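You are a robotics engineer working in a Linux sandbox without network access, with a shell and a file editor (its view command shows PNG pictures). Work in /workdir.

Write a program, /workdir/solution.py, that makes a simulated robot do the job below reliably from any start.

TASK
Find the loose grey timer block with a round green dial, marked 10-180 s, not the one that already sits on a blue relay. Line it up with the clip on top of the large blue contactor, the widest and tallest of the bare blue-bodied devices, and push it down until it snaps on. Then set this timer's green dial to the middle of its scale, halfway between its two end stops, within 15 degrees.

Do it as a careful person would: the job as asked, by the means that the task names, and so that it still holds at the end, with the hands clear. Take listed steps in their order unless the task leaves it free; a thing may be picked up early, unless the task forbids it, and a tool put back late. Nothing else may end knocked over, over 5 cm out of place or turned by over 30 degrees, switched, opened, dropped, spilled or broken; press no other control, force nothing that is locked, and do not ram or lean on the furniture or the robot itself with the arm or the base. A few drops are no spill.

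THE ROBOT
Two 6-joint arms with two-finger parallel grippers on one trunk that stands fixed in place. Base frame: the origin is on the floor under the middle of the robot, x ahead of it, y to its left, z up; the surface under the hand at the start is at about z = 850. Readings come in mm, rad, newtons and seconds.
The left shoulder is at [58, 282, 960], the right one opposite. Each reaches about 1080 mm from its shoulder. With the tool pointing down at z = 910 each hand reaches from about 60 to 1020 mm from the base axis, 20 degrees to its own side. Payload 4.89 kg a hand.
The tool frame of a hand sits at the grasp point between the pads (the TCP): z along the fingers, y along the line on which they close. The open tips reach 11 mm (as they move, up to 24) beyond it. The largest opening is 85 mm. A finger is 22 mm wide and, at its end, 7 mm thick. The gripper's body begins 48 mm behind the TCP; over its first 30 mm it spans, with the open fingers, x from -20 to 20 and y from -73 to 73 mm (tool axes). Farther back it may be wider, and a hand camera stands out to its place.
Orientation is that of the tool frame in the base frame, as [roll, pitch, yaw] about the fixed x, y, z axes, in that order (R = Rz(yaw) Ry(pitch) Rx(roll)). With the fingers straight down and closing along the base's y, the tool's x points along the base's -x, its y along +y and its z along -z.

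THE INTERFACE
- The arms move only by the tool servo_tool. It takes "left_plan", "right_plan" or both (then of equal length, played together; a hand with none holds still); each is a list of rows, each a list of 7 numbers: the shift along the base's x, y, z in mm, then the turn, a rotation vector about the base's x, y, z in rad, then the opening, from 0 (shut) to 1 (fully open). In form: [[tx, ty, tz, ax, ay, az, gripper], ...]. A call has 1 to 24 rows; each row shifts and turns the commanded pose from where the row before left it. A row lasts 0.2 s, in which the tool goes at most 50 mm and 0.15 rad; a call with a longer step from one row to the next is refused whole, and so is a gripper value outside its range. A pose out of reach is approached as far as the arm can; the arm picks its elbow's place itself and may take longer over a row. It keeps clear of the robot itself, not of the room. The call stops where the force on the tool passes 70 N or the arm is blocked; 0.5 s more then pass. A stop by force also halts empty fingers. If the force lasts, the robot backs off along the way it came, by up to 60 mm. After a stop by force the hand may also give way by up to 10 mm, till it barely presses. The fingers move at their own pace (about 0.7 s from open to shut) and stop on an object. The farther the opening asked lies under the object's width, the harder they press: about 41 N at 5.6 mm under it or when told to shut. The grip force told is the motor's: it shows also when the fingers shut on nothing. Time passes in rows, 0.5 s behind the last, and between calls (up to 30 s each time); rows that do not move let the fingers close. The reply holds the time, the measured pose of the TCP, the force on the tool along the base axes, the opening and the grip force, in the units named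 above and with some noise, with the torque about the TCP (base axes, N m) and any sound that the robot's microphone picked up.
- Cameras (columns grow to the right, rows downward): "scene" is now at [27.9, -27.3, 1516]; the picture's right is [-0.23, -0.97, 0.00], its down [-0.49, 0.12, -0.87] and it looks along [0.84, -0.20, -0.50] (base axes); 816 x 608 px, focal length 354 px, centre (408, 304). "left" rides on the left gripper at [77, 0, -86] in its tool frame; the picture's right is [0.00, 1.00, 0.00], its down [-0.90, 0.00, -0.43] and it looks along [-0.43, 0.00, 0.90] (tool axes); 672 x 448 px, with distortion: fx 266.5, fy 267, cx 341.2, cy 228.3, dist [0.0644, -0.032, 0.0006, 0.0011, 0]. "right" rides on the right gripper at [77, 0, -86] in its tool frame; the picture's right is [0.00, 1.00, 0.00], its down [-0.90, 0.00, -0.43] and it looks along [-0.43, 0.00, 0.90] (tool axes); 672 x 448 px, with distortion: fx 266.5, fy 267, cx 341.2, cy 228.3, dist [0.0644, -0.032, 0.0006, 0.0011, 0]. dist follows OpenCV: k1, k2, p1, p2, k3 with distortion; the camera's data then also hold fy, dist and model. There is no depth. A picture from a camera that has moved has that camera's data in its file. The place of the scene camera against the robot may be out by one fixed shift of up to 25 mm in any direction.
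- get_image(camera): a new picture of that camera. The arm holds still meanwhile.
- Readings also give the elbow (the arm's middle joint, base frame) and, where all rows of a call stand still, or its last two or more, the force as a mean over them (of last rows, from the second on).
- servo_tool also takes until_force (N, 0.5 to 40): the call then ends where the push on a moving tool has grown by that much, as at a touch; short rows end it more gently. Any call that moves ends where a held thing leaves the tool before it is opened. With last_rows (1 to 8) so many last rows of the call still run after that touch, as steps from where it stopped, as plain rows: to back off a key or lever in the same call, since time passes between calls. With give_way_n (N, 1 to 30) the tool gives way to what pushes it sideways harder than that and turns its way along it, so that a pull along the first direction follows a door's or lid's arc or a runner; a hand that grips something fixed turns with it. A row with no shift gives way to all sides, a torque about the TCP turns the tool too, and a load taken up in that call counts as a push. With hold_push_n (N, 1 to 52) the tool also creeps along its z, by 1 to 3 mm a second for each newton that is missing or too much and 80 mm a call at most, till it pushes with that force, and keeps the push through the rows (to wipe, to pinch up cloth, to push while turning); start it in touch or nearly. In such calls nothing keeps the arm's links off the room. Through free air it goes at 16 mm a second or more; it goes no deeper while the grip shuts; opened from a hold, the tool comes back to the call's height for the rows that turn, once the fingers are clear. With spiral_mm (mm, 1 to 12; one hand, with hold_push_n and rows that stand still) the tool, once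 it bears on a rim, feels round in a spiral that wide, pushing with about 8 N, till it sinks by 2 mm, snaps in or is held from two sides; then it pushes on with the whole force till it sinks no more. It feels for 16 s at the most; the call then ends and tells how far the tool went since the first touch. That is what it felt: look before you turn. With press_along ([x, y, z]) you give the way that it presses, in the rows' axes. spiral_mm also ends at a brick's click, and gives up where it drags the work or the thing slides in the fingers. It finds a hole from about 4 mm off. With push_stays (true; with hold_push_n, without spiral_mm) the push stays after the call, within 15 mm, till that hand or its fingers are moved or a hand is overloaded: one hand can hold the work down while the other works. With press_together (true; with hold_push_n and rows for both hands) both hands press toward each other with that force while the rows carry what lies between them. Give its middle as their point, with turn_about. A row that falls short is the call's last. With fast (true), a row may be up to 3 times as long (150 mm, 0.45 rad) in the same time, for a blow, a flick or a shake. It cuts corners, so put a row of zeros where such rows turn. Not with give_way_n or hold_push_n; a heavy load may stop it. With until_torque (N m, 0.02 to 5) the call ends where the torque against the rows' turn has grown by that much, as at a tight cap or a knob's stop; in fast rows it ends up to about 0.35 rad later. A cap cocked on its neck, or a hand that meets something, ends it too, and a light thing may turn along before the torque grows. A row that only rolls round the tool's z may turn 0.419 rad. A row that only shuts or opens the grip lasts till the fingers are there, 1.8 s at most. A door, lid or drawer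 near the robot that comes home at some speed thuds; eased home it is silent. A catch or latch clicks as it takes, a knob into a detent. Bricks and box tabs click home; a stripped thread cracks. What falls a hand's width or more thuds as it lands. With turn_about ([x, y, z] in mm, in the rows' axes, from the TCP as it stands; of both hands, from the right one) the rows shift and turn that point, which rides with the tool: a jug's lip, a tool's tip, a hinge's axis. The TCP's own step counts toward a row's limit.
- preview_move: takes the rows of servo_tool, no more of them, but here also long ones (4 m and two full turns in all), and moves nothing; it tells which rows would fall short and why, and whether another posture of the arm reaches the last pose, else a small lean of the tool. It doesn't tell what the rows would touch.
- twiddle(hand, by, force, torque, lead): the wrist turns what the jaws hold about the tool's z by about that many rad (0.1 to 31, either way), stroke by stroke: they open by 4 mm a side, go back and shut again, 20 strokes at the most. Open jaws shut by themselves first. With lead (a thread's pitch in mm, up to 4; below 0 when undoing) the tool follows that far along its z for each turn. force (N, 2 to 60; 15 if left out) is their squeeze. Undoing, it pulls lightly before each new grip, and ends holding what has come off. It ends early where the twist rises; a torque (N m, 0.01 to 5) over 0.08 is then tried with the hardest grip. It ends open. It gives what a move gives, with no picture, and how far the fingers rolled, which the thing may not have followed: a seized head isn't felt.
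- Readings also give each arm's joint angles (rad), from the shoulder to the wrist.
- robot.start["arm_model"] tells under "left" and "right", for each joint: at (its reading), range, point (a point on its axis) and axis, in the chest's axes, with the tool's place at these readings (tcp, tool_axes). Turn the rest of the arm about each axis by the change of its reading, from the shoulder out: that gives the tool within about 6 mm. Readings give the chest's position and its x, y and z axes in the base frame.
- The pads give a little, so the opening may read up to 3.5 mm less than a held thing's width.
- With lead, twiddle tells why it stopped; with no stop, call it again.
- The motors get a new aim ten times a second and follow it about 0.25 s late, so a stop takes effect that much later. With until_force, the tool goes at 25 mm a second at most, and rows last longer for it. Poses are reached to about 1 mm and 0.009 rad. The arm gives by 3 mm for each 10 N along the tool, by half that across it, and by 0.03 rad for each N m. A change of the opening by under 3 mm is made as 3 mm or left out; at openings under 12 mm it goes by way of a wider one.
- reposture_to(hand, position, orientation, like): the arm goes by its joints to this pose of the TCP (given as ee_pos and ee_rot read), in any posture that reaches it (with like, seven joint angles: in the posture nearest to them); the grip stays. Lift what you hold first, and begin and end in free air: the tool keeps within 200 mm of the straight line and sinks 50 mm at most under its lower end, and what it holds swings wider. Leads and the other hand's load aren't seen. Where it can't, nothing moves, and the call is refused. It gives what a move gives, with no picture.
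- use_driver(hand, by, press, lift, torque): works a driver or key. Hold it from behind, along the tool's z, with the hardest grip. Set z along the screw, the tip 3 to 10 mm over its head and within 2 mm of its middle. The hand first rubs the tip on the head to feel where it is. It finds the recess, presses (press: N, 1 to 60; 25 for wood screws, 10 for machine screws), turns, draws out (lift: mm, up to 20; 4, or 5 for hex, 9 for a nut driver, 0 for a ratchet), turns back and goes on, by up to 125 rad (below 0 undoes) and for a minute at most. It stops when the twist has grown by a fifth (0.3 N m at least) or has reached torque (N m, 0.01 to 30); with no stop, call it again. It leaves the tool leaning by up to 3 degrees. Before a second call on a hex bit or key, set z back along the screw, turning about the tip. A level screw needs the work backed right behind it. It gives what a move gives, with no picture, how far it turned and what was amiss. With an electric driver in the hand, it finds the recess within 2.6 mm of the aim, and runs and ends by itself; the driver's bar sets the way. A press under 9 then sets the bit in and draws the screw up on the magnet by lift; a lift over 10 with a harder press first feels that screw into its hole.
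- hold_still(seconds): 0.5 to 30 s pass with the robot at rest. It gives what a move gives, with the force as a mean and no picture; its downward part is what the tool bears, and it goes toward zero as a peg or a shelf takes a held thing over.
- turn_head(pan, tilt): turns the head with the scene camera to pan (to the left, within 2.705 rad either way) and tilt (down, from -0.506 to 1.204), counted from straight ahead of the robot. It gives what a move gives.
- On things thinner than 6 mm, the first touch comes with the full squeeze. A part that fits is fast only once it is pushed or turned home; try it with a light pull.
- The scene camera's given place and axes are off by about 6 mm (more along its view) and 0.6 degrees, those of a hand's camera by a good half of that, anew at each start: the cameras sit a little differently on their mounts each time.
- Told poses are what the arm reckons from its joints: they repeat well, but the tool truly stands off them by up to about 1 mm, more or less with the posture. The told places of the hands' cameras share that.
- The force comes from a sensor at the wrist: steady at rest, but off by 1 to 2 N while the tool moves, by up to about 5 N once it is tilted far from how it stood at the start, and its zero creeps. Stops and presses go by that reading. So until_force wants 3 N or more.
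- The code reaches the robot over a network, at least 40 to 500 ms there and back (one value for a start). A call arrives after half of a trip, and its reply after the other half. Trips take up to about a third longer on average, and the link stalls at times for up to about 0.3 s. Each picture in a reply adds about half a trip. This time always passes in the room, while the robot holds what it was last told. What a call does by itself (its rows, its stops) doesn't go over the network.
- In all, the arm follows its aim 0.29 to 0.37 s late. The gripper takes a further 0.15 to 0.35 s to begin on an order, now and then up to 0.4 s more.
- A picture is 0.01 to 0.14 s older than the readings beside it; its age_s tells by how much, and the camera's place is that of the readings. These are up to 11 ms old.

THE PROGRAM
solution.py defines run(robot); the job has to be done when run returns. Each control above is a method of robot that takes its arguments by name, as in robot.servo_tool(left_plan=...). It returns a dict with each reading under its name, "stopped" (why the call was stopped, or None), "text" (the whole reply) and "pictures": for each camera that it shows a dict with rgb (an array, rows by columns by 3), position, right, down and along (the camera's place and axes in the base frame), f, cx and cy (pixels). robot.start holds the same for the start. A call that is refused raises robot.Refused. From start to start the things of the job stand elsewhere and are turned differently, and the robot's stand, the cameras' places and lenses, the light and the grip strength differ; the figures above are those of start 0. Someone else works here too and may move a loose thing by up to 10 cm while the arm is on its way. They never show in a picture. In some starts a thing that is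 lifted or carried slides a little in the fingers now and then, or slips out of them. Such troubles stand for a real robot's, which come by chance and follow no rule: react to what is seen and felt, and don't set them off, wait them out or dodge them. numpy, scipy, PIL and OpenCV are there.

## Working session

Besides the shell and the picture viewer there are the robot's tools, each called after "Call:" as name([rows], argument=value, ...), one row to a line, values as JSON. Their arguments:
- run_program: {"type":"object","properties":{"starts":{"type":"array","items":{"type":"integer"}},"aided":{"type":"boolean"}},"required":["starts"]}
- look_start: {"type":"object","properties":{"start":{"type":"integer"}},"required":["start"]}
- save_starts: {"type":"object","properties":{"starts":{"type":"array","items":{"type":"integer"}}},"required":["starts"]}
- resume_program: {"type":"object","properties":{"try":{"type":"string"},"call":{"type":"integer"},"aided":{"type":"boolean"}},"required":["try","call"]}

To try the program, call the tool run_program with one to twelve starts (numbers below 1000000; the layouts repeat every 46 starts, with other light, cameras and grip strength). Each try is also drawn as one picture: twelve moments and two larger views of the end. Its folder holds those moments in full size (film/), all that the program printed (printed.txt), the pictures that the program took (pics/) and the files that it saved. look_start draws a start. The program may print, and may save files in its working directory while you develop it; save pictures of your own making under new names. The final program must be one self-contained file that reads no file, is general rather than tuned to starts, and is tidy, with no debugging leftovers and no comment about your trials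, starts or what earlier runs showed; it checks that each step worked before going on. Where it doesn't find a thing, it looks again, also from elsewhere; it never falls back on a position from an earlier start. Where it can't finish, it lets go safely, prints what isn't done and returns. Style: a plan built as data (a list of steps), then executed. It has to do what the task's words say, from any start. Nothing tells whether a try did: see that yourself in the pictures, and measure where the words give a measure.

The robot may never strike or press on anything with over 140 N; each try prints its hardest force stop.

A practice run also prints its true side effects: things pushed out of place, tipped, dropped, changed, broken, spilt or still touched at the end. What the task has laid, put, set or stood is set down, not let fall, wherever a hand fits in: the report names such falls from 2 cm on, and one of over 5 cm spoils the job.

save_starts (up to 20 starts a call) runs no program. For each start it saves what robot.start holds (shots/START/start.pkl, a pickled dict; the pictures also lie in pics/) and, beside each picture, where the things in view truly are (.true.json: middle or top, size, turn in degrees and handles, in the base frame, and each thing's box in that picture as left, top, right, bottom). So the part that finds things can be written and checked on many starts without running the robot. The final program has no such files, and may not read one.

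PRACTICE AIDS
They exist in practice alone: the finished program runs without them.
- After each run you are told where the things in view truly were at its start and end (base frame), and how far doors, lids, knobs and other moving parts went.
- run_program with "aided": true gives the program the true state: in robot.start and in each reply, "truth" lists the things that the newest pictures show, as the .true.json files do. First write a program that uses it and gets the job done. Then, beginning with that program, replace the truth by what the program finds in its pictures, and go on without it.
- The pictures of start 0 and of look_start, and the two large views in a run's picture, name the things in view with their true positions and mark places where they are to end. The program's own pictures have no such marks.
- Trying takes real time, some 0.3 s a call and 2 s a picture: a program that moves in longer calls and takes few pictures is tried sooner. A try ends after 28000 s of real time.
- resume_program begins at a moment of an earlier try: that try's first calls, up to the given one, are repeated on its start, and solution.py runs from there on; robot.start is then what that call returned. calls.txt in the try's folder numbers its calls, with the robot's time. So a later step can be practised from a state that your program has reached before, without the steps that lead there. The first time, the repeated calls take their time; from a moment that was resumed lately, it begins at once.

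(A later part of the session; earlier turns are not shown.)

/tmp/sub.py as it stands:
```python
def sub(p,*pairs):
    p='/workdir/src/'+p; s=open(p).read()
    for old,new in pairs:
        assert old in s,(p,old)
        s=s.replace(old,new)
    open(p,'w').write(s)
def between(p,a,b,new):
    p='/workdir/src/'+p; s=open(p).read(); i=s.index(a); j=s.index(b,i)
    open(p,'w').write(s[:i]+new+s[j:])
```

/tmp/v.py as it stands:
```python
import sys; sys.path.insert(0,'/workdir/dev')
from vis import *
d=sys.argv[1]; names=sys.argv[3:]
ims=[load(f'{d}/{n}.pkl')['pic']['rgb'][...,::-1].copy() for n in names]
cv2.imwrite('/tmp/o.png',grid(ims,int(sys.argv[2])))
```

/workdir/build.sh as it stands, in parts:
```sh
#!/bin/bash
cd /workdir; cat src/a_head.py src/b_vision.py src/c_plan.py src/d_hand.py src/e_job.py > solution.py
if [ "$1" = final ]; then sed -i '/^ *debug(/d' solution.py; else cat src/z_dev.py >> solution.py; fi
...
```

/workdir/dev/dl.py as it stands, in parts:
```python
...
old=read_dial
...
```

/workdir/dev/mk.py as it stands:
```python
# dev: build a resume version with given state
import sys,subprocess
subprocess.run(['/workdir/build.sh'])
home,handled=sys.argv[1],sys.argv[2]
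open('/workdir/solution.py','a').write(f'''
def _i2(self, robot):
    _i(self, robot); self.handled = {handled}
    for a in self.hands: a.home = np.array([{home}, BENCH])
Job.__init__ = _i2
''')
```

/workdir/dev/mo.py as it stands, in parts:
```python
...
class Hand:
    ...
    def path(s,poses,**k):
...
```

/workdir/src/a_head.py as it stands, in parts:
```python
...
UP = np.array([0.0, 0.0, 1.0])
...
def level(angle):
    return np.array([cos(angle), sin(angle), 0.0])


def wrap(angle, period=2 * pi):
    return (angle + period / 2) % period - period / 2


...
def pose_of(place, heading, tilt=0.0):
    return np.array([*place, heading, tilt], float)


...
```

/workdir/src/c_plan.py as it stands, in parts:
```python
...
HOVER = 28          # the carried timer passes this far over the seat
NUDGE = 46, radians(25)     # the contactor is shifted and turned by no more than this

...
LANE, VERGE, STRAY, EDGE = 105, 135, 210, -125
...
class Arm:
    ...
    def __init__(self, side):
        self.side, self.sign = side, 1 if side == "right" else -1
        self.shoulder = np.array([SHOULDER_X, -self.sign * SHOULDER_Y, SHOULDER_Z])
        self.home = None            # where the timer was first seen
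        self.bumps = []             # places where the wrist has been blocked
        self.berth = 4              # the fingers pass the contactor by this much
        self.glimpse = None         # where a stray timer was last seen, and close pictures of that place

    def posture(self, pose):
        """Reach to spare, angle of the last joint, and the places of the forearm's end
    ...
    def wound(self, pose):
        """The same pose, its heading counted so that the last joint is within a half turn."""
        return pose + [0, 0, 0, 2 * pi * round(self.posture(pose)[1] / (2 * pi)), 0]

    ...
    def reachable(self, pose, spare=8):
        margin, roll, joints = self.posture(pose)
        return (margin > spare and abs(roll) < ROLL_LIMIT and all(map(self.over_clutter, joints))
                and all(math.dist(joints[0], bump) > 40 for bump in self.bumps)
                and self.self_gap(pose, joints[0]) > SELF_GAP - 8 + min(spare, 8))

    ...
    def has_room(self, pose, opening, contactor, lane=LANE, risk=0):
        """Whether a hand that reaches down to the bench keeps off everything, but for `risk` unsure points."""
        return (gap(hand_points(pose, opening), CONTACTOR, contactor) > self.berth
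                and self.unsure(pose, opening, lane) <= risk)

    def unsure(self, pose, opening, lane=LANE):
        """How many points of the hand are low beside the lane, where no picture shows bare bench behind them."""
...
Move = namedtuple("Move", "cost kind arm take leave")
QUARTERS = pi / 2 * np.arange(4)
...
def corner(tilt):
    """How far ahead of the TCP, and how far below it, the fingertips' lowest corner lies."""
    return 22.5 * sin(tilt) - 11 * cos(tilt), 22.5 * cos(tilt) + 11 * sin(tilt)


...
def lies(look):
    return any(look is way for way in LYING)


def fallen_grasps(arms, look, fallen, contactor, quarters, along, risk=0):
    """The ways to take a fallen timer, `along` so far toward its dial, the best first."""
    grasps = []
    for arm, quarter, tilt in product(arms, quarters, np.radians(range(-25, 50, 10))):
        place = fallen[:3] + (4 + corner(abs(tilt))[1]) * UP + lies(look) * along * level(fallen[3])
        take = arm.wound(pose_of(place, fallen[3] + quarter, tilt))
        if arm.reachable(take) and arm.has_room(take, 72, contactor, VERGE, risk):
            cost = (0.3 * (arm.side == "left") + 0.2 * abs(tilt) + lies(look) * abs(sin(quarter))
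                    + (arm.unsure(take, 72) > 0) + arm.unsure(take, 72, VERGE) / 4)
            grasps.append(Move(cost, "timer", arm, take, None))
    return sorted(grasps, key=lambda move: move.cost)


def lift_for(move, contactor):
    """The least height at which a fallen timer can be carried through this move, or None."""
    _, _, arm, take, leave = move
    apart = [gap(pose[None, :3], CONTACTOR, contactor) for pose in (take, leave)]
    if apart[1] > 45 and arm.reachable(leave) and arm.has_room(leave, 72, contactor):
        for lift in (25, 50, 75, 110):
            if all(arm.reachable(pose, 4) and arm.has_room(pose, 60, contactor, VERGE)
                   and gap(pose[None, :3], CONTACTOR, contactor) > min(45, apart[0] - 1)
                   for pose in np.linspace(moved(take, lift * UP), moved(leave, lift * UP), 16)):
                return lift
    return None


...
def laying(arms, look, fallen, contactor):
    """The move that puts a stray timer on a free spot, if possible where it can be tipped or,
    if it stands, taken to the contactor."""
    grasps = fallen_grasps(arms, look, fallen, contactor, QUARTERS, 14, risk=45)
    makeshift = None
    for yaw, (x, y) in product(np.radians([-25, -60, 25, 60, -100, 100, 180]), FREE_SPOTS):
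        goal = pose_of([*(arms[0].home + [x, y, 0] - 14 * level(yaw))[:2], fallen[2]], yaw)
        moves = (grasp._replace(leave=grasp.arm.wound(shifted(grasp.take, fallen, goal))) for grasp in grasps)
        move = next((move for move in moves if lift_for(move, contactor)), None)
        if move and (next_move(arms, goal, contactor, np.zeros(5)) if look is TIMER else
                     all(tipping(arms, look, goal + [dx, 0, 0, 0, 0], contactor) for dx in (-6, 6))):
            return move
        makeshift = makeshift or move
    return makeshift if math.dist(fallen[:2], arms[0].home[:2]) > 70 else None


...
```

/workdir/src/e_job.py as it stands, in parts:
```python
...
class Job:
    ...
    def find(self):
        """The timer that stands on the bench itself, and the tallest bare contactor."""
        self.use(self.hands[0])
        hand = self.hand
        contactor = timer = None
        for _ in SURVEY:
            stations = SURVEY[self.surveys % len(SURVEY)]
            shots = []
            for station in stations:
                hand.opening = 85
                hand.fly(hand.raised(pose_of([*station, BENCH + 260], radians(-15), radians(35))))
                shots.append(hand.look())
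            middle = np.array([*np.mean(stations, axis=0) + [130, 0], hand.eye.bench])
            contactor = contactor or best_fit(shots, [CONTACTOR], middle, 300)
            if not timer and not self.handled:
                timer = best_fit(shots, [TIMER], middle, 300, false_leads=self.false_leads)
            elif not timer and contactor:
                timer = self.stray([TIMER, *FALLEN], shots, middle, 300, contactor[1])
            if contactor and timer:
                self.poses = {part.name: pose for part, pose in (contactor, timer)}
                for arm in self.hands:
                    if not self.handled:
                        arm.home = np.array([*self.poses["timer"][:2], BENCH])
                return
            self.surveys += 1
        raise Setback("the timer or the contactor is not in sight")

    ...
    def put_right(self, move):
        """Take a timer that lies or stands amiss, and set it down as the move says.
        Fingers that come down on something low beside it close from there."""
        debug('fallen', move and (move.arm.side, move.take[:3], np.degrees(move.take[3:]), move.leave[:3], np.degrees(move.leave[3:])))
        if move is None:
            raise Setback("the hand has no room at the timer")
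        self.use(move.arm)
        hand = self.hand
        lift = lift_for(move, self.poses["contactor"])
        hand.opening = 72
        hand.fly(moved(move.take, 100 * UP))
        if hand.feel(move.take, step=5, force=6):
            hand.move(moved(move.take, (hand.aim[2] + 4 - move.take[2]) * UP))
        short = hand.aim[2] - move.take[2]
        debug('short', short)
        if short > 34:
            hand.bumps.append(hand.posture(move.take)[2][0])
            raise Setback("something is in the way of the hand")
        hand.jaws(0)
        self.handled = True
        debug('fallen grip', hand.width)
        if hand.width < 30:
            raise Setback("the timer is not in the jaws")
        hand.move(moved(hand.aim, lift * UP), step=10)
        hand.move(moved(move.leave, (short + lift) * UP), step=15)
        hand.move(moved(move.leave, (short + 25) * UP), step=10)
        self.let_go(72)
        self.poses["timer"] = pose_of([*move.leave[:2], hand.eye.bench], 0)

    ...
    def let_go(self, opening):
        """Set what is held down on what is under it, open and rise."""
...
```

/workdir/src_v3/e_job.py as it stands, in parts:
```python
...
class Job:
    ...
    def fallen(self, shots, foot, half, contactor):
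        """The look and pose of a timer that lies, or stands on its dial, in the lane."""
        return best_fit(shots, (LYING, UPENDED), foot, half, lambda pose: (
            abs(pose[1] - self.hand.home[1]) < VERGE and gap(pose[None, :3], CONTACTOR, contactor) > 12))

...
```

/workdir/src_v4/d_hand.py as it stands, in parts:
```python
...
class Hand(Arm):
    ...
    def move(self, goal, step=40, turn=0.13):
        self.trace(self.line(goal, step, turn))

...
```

Call:
resume_program(try="020_start6", call=228, aided=true)

```text
start 6: the program ran to its end; ended at 950 s after 328 calls; force stops 0; side effects: none; picture: runs/032_start6/film.png
truly, at the start (base frame, mm): large contactor middle [886.0, 84.0, 896.0], turned 6.0 degrees; 10-180 s delay dial middle [780.0, -20.0, 903.0], turned to -90.0 degrees (shut -135.0, open 135.0); level timer mode dial middle [699.0, 239.0, 915.0], turned to -0.0 degrees (shut -135.0, open 135.0); level timer range dial middle [712.0, 239.0, 915.0], turned to -0.0 degrees (shut -135.0, open 135.0); level timer time dial middle [725.0, 240.0, 917.0], turned to -0.0 degrees (shut -135.0, open 135.0); contact block plunger middle [698.0, 383.0, 887.0], slid to -0.0 (shut 0.0, open 3.0); label flap middle [763.0, 357.0, 912.0], turned to -0.0 degrees (shut 0.0, open 100.0); float switch lead middle [744.0, 265.0, 899.0]; float switch middle [710.0, 293.0, 871.0], turned -112.0 degrees; level timer middle [715.0, 236.0, 882.0], turned -88.0 degrees; float middle [705.0, 296.0, 865.0], slid to 5.0 (shut 0.0, open 8.0); phase monitor middle [723.0, 213.0, 890.0], turned -90.0 degrees; auxiliary contact block middle [698.0, 396.0, 869.0], turned -91.0 degrees; contact block plunger middle [699.0, 436.0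, 887.0], slid to -0.0 (shut 0.0, open 3.0); time relay middle [723.0, 192.0, 890.0], turned -90.0 degrees; contact block catch middle [678.0, 397.0, 858.0], turned to -0.0 degrees (shut 0.0, open 16.0)
truly, at the end (base frame, mm): large contactor middle [886.0, 84.0, 896.0], turned 6.0 degrees; 10-180 s delay dial middle [798.0, -170.0, 915.0], turned to -90.1 degrees (shut -135.0, open 135.0); pneumatic timer middle [795.0, -174.0, 887.0], turned 138.0 degrees; timer release catch middle [808.0, -159.0, 878.0], turned to -0.0 degrees (shut 0.0, open 16.0); terminal screwdriver middle [766.0, -164.0, 865.0], turned -2.0 degrees; contact carrier middle [886.0, 85.0, 938.0], slid to -0.0 (shut 0.0, open 4.0); green box middle [760.0, -304.0, 888.0], turned -91.0 degrees; motor starter middle [769.0, 134.0, 887.0], turned -89.0 degrees; push-button contact block middle [698.0, 121.0, 863.0], turned -87.0 degrees; time relay middle [724.0, 169.0, 890.0], turned -90.0 degrees; time relay middle [723.0, 192.0, 890.0], turned -90.0 degrees; power relay middle [975.0, 82.0, 863.0], turned -92.0 degrees; phase monitor middle [723.0, 213.0, 890.0], turned -90.0 degrees; contact block plunger middle [698.0, 383.0, 887.0], slid to -0.0 (shut 0.0, open 3.0); contact block plunger middle [699.0, 436.0, 887.0], slid to -0.0 (shut 0.0, open 3.0); contact carrier middle [864.0, 219.0, 924.0], slid to -0.0 (shut 0.0, open 4.0)
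truly, parts that move: 10-180 s delay dial turns from -135 (shut) to 135 (open) degrees: -90 at the start, -90.1 to -90 on the way, -90.1 at the end; level timer mode dial turns from -135 (shut) to 135 (open) degrees: -0 at the start, -0 to -0 on the way, -0 at the end; level timer range dial turns from -135 (shut) to 135 (open) degrees: -0 at the start, -0 to -0 on the way, -0 at the end; level timer time dial turns from -135 (shut) to 135 (open) degrees: -0 at the start, -0 to -0 on the way, -0 at the end; contact block plunger slides from 0 (shut) to 3 (open) mm: -0 at the start, -0 to -0 on the way, -0 at the end; label flap turns from 0 (shut) to 100 (open) degrees: -0 at the start, -0 to -0 on the way, -0 at the end; float slides from 0 (shut) to 8 (open) mm: 5 at the start, 5 to 5 on the way, 5 at the end; contact block catch turns from 0 (shut) to 16 (open) degrees: -0 at the start, -0 to -0 on the way, -0 at the end
Could not stand the timer up if it has fallen: something is in the way of the hand.
Could not stand the timer up if it has fallen: something is in the way of the hand.
Could not stand the timer up if it has fallen: something is in the way of the hand.
Could not stand the timer up if it has fallen: something is in the way of the hand.
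Could not stand the timer up if it has fallen: the hand has no room at the timer.
Could not stand the timer up if it has fallen: the hand has no room at the timer.
Could not stand the timer up if it has fallen: the hand has no room at the timer.
Could not stand the timer up if it has fallen: the hand has no room at the timer.
Could not stand the timer up if it has fallen: the hand has no room at the timer.
Could not stand the timer up if it has fallen: the hand has no room at the timer.
Could not stand the timer up if it has fallen: the hand has no room at the timer.
Could not stand the timer up if it has fallen: the hand has no room at the timer.
Could not stand the timer up if it has fallen: the hand has no room at the timer.
Could not stand the timer up if it has fallen: the hand has no room at the timer.
Could not stand the timer up if it has fallen: the hand has no room at the timer.
Could not stand the timer up if it has fallen: the hand has no room at the timer.
Could not stand the timer up if it has fallen: the hand has no room at the timer.
Could not stand the timer up if it has fallen: the hand has no room at the timer.
Could not stand the timer up if it has fallen: the hand has no room at the timer.
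Could not stand the timer up if it has fallen: the hand has no room at the timer.
Could not stand the timer up if it has fallen: the hand has no room at the timer.
Not done: stand the timer up if it has fallen; measure both from close by; bring them within one arm's reach; pick up the timer; snap it onto the contactor; set the dial to mid-scale; take the hands away.
```

```bash
cd /workdir && grep "fallen (\|short" runs/032_start6/log.txt | sed 's/array//g' | cut -c1-140 | head -10; ls runs/032_start6/*.pkl | head -4; python3 /tmp/v.py runs/032_start6 2 $(ls runs/032_start6/*.pkl | sed -n '3,4p' | xargs -n1 basename | sed 's/.pkl//')
```

```text
[425s c13] fallen ('right', ([ 797.4, -166.4,  878.6]), ([226.6,  15. ]), ([767.3, -14.1, 878.6]), ([335.,  15.]))
[434s c18] short 64.52
[458s c32] fallen ('right', ([ 797.4, -167.3,  877.4]), ([226.6,   5. ]), ([767.3, -14.1, 877.4]), ([65.,  5.]))
[468s c37] short 66.93
[492s c51] fallen ('right', ([ 797.2, -166.6,  877.4]), ([50.,  5.]), ([767.3, -14.1, 877.4]), ([155.,   5.]))
[511s c59] short 67.53
[541s c76] fallen ('right', ([ 797.4, -167.9,  878.6]), ([45.4, 15. ]), ([767.3, -14.1, 878.6]), ([155.,  15.]))
[559s c84] short 68.42
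runs/032_start6/p004.pkl
runs/032_start6/p006.pkl
runs/032_start6/p009.pkl
runs/032_start6/p013.pkl
```

View /tmp/o.png

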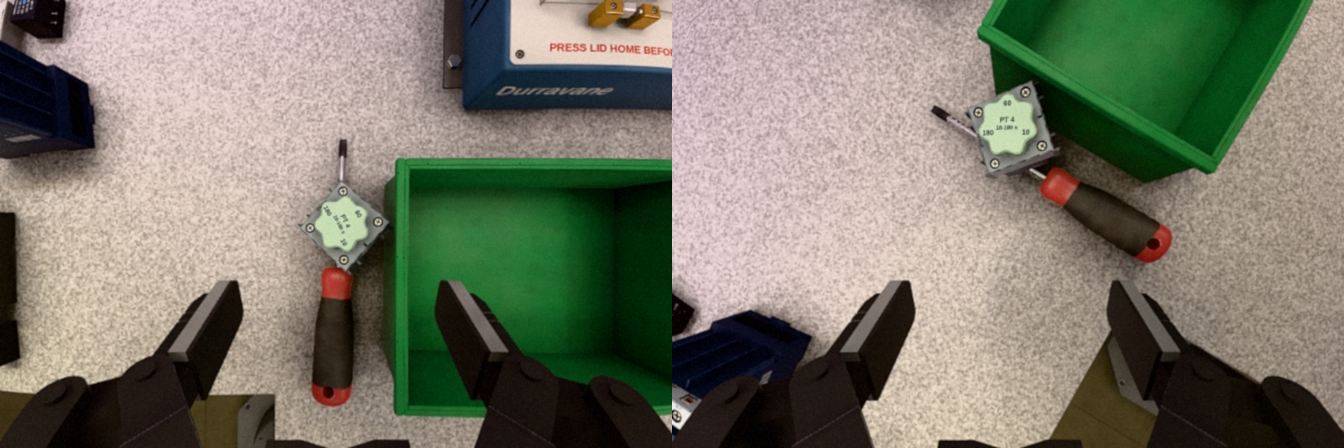

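```bash
cd /workdir && python3 - <<'E'
import sys; sys.path.insert(0,'/tmp')
from sub import *
between('c_plan.py','def fallen_grasps(','def lift_for(','''def fallen_grasps(arms, look, fallen, contactor, turns, along, risk=0):
    """The ways to take a fallen timer, `along` so far toward its dial, the best first."""
    grasps = []
    for arm, turn, tilt in product(arms, turns, np.radians(range(-25, 50, 10))):
        place = fallen[:3] + (4 + corner(abs(tilt))[1]) * UP + lies(look) * along * level(fallen[3])
        take = arm.wound(pose_of(place, fallen[3] + turn, tilt))
        balked = sum(math.dist(take[:2], old[:2]) < 20 and abs(wrap(take[3] - old[3], pi)) < 0.3 for old in arm.balks)
        if balked < 2 and arm.reachable(take) and arm.has_room(take, WIDE, contactor, VERGE, risk):
            cost = (0.3 * (arm.side == "left") + 0.2 * abs(tilt) + lies(look) * abs(sin(turn)) + 2 * abs(sin(2 * turn))
                    + (arm.unsure(take, WIDE) > 0) + arm.unsure(take, WIDE, VERGE) / 4 + 20 * balked)
            grasps.append(Move(cost, "timer", arm, take, None))
    return sorted(grasps, key=lambda move: move.cost)


''')
sub('c_plan.py',('arm.has_room(leave, 72, contactor)','arm.has_room(leave, WIDE, contactor)'),
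('contactor, QUARTERS, 14, risk=45)','contactor, np.radians(range(0, 360, 45)), 14, risk=45)'),
('NUDGE = 46','WIDE = 78           # the jaws\' opening for a stray timer\nNUDGE = 46'),
('''        self.berth = 4 ''','''        self.balks = []             # grasps of a stray timer that something was in the way of
        self.berth = 4 '''))
sub('e_job.py',('hand.opening = 72','hand.opening = WIDE'),('self.let_go(72)','self.let_go(WIDE)'),
('''            hand.bumps.append(hand.posture(move.take)[2][0])
''','''            for arm in self.hands:
                arm.balks.append(move.take)
'''))
E
grep -n "72" src/*.py | grep -v "0\.72"; python3 dev/mk.py "780,-20" True
```

```text
src/b_vision.py:302:    cell, half = 0.25, 72
1520 solution.py
```

Call:
resume_program(try="020_start6", call=228, aided=true)

```text
start 6: the program ran to its end; ended at 1944 s after 844 calls; force stops 0; side effects: pass box was pushed out of place; picture: runs/033_start6/film.png
truly, at the start (base frame, mm): large contactor middle [886.0, 84.0, 896.0], turned 6.0 degrees; 10-180 s delay dial middle [780.0, -20.0, 903.0], turned to -90.0 degrees (shut -135.0, open 135.0); level timer mode dial middle [699.0, 239.0, 915.0], turned to -0.0 degrees (shut -135.0, open 135.0); level timer range dial middle [712.0, 239.0, 915.0], turned to -0.0 degrees (shut -135.0, open 135.0); level timer time dial middle [725.0, 240.0, 917.0], turned to -0.0 degrees (shut -135.0, open 135.0); contact block plunger middle [698.0, 383.0, 887.0], slid to -0.0 (shut 0.0, open 3.0); label flap middle [763.0, 357.0, 912.0], turned to -0.0 degrees (shut 0.0, open 100.0); float switch lead middle [744.0, 265.0, 899.0]; float switch middle [710.0, 293.0, 871.0], turned -112.0 degrees; level timer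 middle [715.0, 236.0, 882.0], turned -88.0 degrees; float middle [705.0, 296.0, 865.0], slid to 5.0 (shut 0.0, open 8.0); phase monitor middle [723.0, 213.0, 890.0], turned -90.0 degrees; auxiliary contact block middle [698.0, 396.0, 869.0], turned -91.0 degrees; contact block plunger middle [699.0, 436.0, 887.0], slid to -0.0 (shut 0.0, open 3.0); time relay middle [723.0, 192.0, 890.0], turned -90.0 degrees; contact block catch middle [678.0, 397.0, 858.0], turned to -0.0 degrees (shut 0.0, open 16.0)
truly, at the end (base frame, mm): large contactor middle [886.0, 84.0, 896.0], turned 5.0 degrees; 10-180 s delay dial middle [886.0, 86.0, 993.0], turned to -1.8 degrees (shut -135.0, open 135.0); pneumatic timer middle [886.0, 86.0, 965.0], turned -175.0 degrees; starter start button middle [770.0, 120.0, 926.0], slid to 0.0 (shut 0.0, open 4.0); starter stop button middle [769.0, 136.0, 922.0], slid to 4.0 (shut 0.0, open 4.0); current dial middle [769.0, 150.0, 926.0], turned to 0.0 degrees (shut -135.0, open 135.0); power relay middle [975.0, 82.0, 863.0], turned -92.0 degrees; latching relay middle [963.0, 134.0, 861.0], turned -87.0 degrees; motor starter middle [769.0, 134.0, 887.0], turned -89.0 degrees; control relay middle [862.0, 219.0, 889.0], turned -89.0 degrees; four-pole contactor middle [971.0, 232.0, 896.0], turned -90.0 degrees; dimmer module middle [1033.0, 89.0, 862.0], turned -94.0 degrees; solid-state relay middle [1005.0, 180.0, 861.0], turned -89.0 degrees; time relay middle [724.0, 169.0, 890.0], turned -90.0 degrees; control relay middle [862.0, 272.0, 889.0], turned 91.0 degrees; time relay middle [723.0, 192.0, 890.0], turned -90.0 degrees
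truly, parts that move: 10-180 s delay dial turns from -135 (shut) to 135 (open) degrees: -90 at the start, -135 to -1.8 on the way, -1.8 at the end; level timer mode dial turns from -135 (shut) to 135 (open) degrees: -0 at the start, -0 to -0 on the way, -0 at the end; level timer range dial turns from -135 (shut) to 135 (open) degrees: -0 at the start, -0 to -0 on the way, -0 at the end; level timer time dial turns from -135 (shut) to 135 (open) degrees: -0 at the start, -0 to -0 on the way, -0 at the end; contact block plunger slides from 0 (shut) to 3 (open) mm: -0 at the start, -0 to -0 on the way, -0 at the end; label flap turns from 0 (shut) to 100 (open) degrees: -0 at the start, -0 to -0 on the way, -0 at the end; float slides from 0 (shut) to 8 (open) mm: 5 at the start, 5 to 5 on the way, 5 at the end; contact block catch turns from 0 (shut) to 16 (open) degrees: -0 at the start, -0 to -0 on the way, -0 at the end
Could not stand the timer up if it has fallen: something is in the way of the hand.
Could not stand the timer up if it has fallen: something is in the way of the hand.
Could not stand the timer up if it has fallen: stopped in row 5 (right hand): the held thing left the tool; the commanded pose is now the measured one.
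Could not stand the timer up if it has fallen: the timer does not show from close by.
Could not stand the timer up if it has fallen: the timer does not show from close by.
Could not stand the timer up if it has fallen: the timer does not show from close by.
Could not stand the timer up if it has fallen: something is in the way of the hand.
Could not stand the timer up if it has fallen: something is in the way of the hand.
Could not stand the timer up if it has fallen: something is in the way of the hand.
Could not stand the timer up if it has fallen: something is in the way of the hand.
Could not stand the timer up if it has fallen: something is in the way of the hand.
Could not stand the timer up if it has fallen: something is in the way of the hand.
Could not stand the timer up if it has fallen: something is in the way of the hand.
Could not stand the timer up if it has fallen: something is in the way of the hand.
Could not stand the timer up if it has fallen: something is in the way of the hand.
Could not stand the timer up if it has fallen: stopped in row 10 (right hand): the held thing left the tool; the commanded pose is now the measured one.
Could not stand the timer up if it has fallen: the timer does not show from close by.
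Could not stand the timer up if it has fallen: the timer is not in the jaws.
Could not stand the timer up if it has fallen: stopped in row 18 (right hand): the held thing left the tool; the commanded pose is now the measured one.
Could not snap it onto the contactor: the clip is out of this grasp's reach.
The timer is on the contactor and its dial is at mid-scale.
```

```bash
cd /workdir && ls && wc -l src/* && cat runs/033_start6/log.txt | cut -c1-200 | head -150
```

```text
build.sh
dev
pics
runs
shots
solution.py
src
src_v1
src_v2
src_v3
src_v4
start0
tab.py
  126 src/a_head.py
  312 src/b_vision.py
  382 src/c_plan.py
  143 src/d_hand.py
  506 src/e_job.py
   51 src/z_dev.py
 1520 total
[409s c4]   truth pneum [795, -173, 888] y138 t12 large [886, 84, 896] y6 t0  dial -90.1 catch -0
[412s c6] done find the timer and the contactor
[424s c13]  see timer NONE
[424s c13]  see timer NONE
[424s c13]  plan seat left tilt 25 245>277
[424s c13] fallen ('right', array([ 797.4, -166.4,  878.6]), array([225.4,  15. ]), array([767.3, -14.1, 878.6]), array([335.,  15.]))
[434s c18] short 63.32
[434s c18] PRINT Could not stand the timer up if it has fallen: something is in the way of the hand.
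[444s c25] done find the timer and the contactor
[458s c32]  see timer NONE
[458s c32]  see timer NONE
[458s c32]  plan seat left tilt 25 245>277
[458s c32] fallen ('right', array([ 797.2, -165.8,  877.4]), array([136.6,   5. ]), array([767.3, -14.1, 877.4]), array([65.,  5.]))
[470s c37] short 66.03
[470s c37] PRINT Could not stand the timer up if it has fallen: something is in the way of the hand.
[485s c47] done find the timer and the contactor
[497s c54]  see timer NONE
[497s c54]  see timer NONE
[497s c54]  plan seat left tilt 25 245>277
[497s c54] fallen ('right', array([ 797.3, -166.1,  877.4]), array([272.7,   5. ]), array([767.3, -14.1, 877.4]), array([200.,   5.]))
[508s c59] short 14.53
[510s c60] fallen grip 66.80
[512s c61] STOP stopped in row 5 (right hand): the held thing left the tool; the commanded pose is now the [ 797.  -165.3  946. ]
[512s c61] PRINT Could not stand the timer up if it has fallen: stopped in row 5 (right hand): the held thing left the tool; the commanded pose is now the measured one.
[519s c66]   truth pneum [798, -174, 885] y161 t27 large [886, 84, 896] y6 t0  dial -113 catch -0
[528s c72]   truth large [886, 84, 896] y6 t0  dial -113
[528s c72] done find the timer and the contactor
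[536s c75]   truth pneum [798, -174, 885] y161 t27 large [886, 84, 896] y6 t0  dial -113 catch -0
[541s c79]  see timer NONE
[541s c79]  see timer NONE
[541s c79] PRINT Could not stand the timer up if it has fallen: the timer does not show from close by.
[555s c88]   truth large [886, 84, 896] y6 t0  dial -113
[557s c90] done find the timer and the contactor
[562s c93]   truth pneum [798, -174, 885] y161 t27 large [886, 84, 896] y6 t0  dial -113 catch -0
[568s c97]  see timer NONE
[568s c97]  see timer NONE
[568s c97] PRINT Could not stand the timer up if it has fallen: the timer does not show from close by.
[575s c104] done find the timer and the contactor
[587s c111]  see timer NONE
[587s c111]  see timer NONE
[587s c111]  plan seat left tilt 25 245>277
[587s c111] fallen ('right', array([ 800. , -181.2,  877.4]), array([180.,   5.]), array([767.3, -14.1, 877.4]), array([335.,   5.]))
[600s c116] short 9.63
[606s c117] fallen grip 61.20
[614s c119] heard: thud
[629s c127]   truth pneum [846, -17, 878] y162 t99 large [886, 84, 896] y6 t0  dial -113 catch -0
[634s c131]  see timer NONE
[634s c131]  see timer NONE
[634s c131] PRINT Could not stand the timer up if it has fallen: the timer does not show from close by.
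[642s c138]   truth pneum [846, -17, 878] y162 t99 large [886, 84, 896] y6 t0  dial -113
[642s c138] done find the timer and the contactor
[652s c141]   truth pneum [846, -17, 878] y162 t99 large [886, 84, 896] y6 t0  dial -113 catch -0
[657s c145]  see timer NONE
[657s c145] fallen ('right', array([843.2,  -7.8, 877.4]), array([252.3,  -5. ]), array([780. , -20. , 877.4]), array([155.,  -5.]))
[671s c151] short 0.00
[673s c152] fallen grip 42.70
[690s c162]   truth pneum [778, -24, 878] y66 t99 large [886, 84, 896] y6 t0  dial -113 catch -0
[696s c166]  see timer NONE
[696s c166] fallen ('right', array([791.2, -33.9, 878.6]), array([335.4, -15. ]), array([780., -20., 892.]), array([360.,  58.]))
[712s c172] short 36.72
[712s c172] PRINT Could not stand the timer up if it has fallen: something is in the way of the hand.
[719s c179] done find the timer and the contactor
[733s c186]  see timer NONE
[733s c186] fallen ('right', array([767.7, -17.4, 879. ]), array([156.2, -25. ]), array([780., -20., 892.]), array([360.,  50.]))
[746s c190] short 0.00
[748s c191] fallen grip 42.70
[768s c202]   truth pneum [778, -19, 882] y-89 t180 large [886, 84, 896] y6 t0  dial -113 catch -0
[773s c206]  see timer NONE
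[773s c206] fallen ('right', array([774.4, -17.7, 879. ]), array([180.1, -25. ]), array([780., -20., 892.]), array([360.,  50.]))
[786s c210] short 0.00
[788s c211] fallen grip 43.00
[808s c222]   truth pneum [774, -22, 878] y90 t99 large [886, 84, 896] y6 t0  dial -113 catch -0
[813s c226]  see timer NONE
[813s c226] fallen ('right', array([791.9, -19.9, 878.6]), array([360., -15.]), array([780., -20., 892.]), array([360.,  58.]))
[825s c231] short 38.52
[825s c231] PRINT Could not stand the timer up if it has fallen: something is in the way of the hand.
[832s c238] done find the timer and the contactor
[845s c245]  see timer NONE
[845s c245] fallen ('right', array([789.6, -19.5, 878.6]), array([360., -15.]), array([780., -20., 892.]), array([360.,  58.]))
[856s c250] short 35.92
[856s c250] PRINT Could not stand the timer up if it has fallen: something is in the way of the hand.
[864s c257] done find the timer and the contactor
[876s c264]  see timer NONE
[876s c264] fallen ('right', array([777.3, -20. , 877.4]), array([90.,  5.]), array([780. , -20. , 877.4]), array([65.,  5.]))
[895s c271] short 0.00
[897s c272] fallen grip 59.80
[912s c282]   truth pneum [780, -21, 878] y65 t99 large [886, 84, 896] y6 t0  dial -113 catch -0
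[918s c286]  see timer NONE
[918s c286] fallen ('right', array([796. , -29. , 878.6]), array([336.9, -15. ]), array([780., -20., 892.]), array([360.,  58.]))
[934s c292] short 35.82
[934s c292] PRINT Could not stand the timer up if it has fallen: something is in the way of the hand.
[942s c299] done find the timer and the contactor
[956s c306]  see timer NONE
[956s c306] fallen ('right', array([770. , -14.2, 879. ]), array([155.4, -25. ]), array([780., -20., 892.]), array([360.,  50.]))
[969s c310] short 0.00
[972s c311] fallen grip 42.70
[991s c322]   truth pneum [812, -23, 878] y-90 t99 large [886, 84, 896] y6 t0  dial -113 catch -0
[996s c326]  see timer NONE
[996s c326] fallen ('right', array([801.9, -20.1, 877.4]), array([267.7,   5. ]), array([780. , -50. , 877.4]), array([65.,  5.]))
[1006s c330] short 0.00
[1008s c331] fallen grip 56.70
[1028s c342]   truth pneum [780, -51, 878] y65 t99 large [886, 84, 896] y6 t0  dial -113 catch -0
[1033s c346]  see timer NONE
[1033s c346] fallen ('right', array([795.7, -53.4, 878.6]), array([342.3, -15. ]), array([780., -20., 892.]), array([360.,  58.]))
[1048s c352] short 72.22
[1048s c352] PRINT Could not stand the timer up if it has fallen: something is in the way of the hand.
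[1056s c359] done find the timer and the contactor
[1070s c366]  see timer NONE
[1070s c366] fallen ('right', array([782.2, -47. , 877.4]), array([80., -5.]), array([780. , -50. , 877.4]), array([65., -5.]))
[1089s c373] short 0.00
[1091s c374] fallen grip 62.30
[1103s c384]   truth pneum [786, -43, 878] y72 t99 large [886, 84, 896] y6 t0  dial -112.8 catch -0
[1108s c388]  see timer NONE
[1108s c388] fallen ('right', array([789.9, -45.3, 877.4]), array([72., -5.]), array([780. , -50. , 877.4]), array([65., -5.]))
[1118s c392] short 0.00
[1120s c393] fallen grip 59.80
[1132s c403]   truth pneum [773, -52, 878] y48 t99 large [886, 84, 896] y6 t0  dial -112.9 catch -0
[1137s c407]  see timer NONE
[1137s c407] fallen ('right', array([782.5, -65.5, 877.4]), array([317.7,  -5. ]), array([780., -20., 892.]), array([360.,  58.]))
[1153s c413] short 37.13
[1153s c413] PRINT Could not stand the timer up if it has fallen: something is in the way of the hand.
[1161s c420] done find the timer and the contactor
[1174s c427]  see timer NONE
[1174s c427] fallen ('right', array([781.7, -25.9, 878.6]), array([ 46.6, -15. ]), array([780., -20., 892.]), array([30., 58.]))
[1193s c433] short 36.52
[1193s c433] PRINT Could not stand the timer up if it has fallen: something is in the way of the hand.
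[1208s c441]   truth pneum [773, -52, 878] y48 t99 large [886, 84, 896] y6 t0  dial -112.9
[1208s c441] done find the timer and the contactor
[1217s c444]   truth pneum [773, -52, 878] y48 t99 large [886, 84, 896] y6 t0  dial -112.9 catch -0
[1222s c448]  see timer NONE
[1222s c448] fallen ('right', array([765.3, -45.1, 879. ]), array([138.5, -25. ]), array([780., -20., 892.]), array([360.,  50.]))
[1235s c452] short 0.00
[1238s c453] fallen grip 42.70
[1258s c464]   truth pneum [781, -21, 882] y-90 t180 large [886, 84, 896] y6 t0  dial -112.9 catch -0
[1263s c468]  see timer NONE
[1263s c468] fallen ('right', array([777.2, -19.4, 878.6]), array([270.1, -15. ]), array([780., -20., 892.]), array([360.,  58.]))
[1275s c472] short 0.00
[1277s c473] fallen grip 52.50
[1296s c483]   truth pneum [771, -22, 871] y-179 t89 large [886, 84, 896] y6 t0  dial -112.9 catch -0
[1301s c487]  see timer NONE
[1301s c487] fallen ('right', array([770.6, -19.2, 877.4]), array([90.,  5.]), array([780. , -50. , 877.4]), array([65.,  5.]))
[1322s c494] short 0.00
[1324s c495] fallen grip 56.70
[1336s c505]   truth pneum [776, -49, 871] y155 t89 large [886, 84, 896] y6 t0  dial -112.8 catch -0
[1342s c509]  see timer NONE
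[1342s c509] fallen ('right', array([788.4, -54.9, 879. ]), array([338.9, -25. ]), array([780., -20., 892.]), array([360.,  50.]))
[1358s c515] short 56.56
[1358s c515] PRINT Could not stand the timer up if it has fallen: something is in the way of the hand.
[1382s c528]   truth large [886, 84, 896] y6 t0  dial -112.8
[1388s c532]   truth pneum [776, -49, 871] y155 t89 large [886, 84, 896] y6 t0  dial -112.8 catch -0
```

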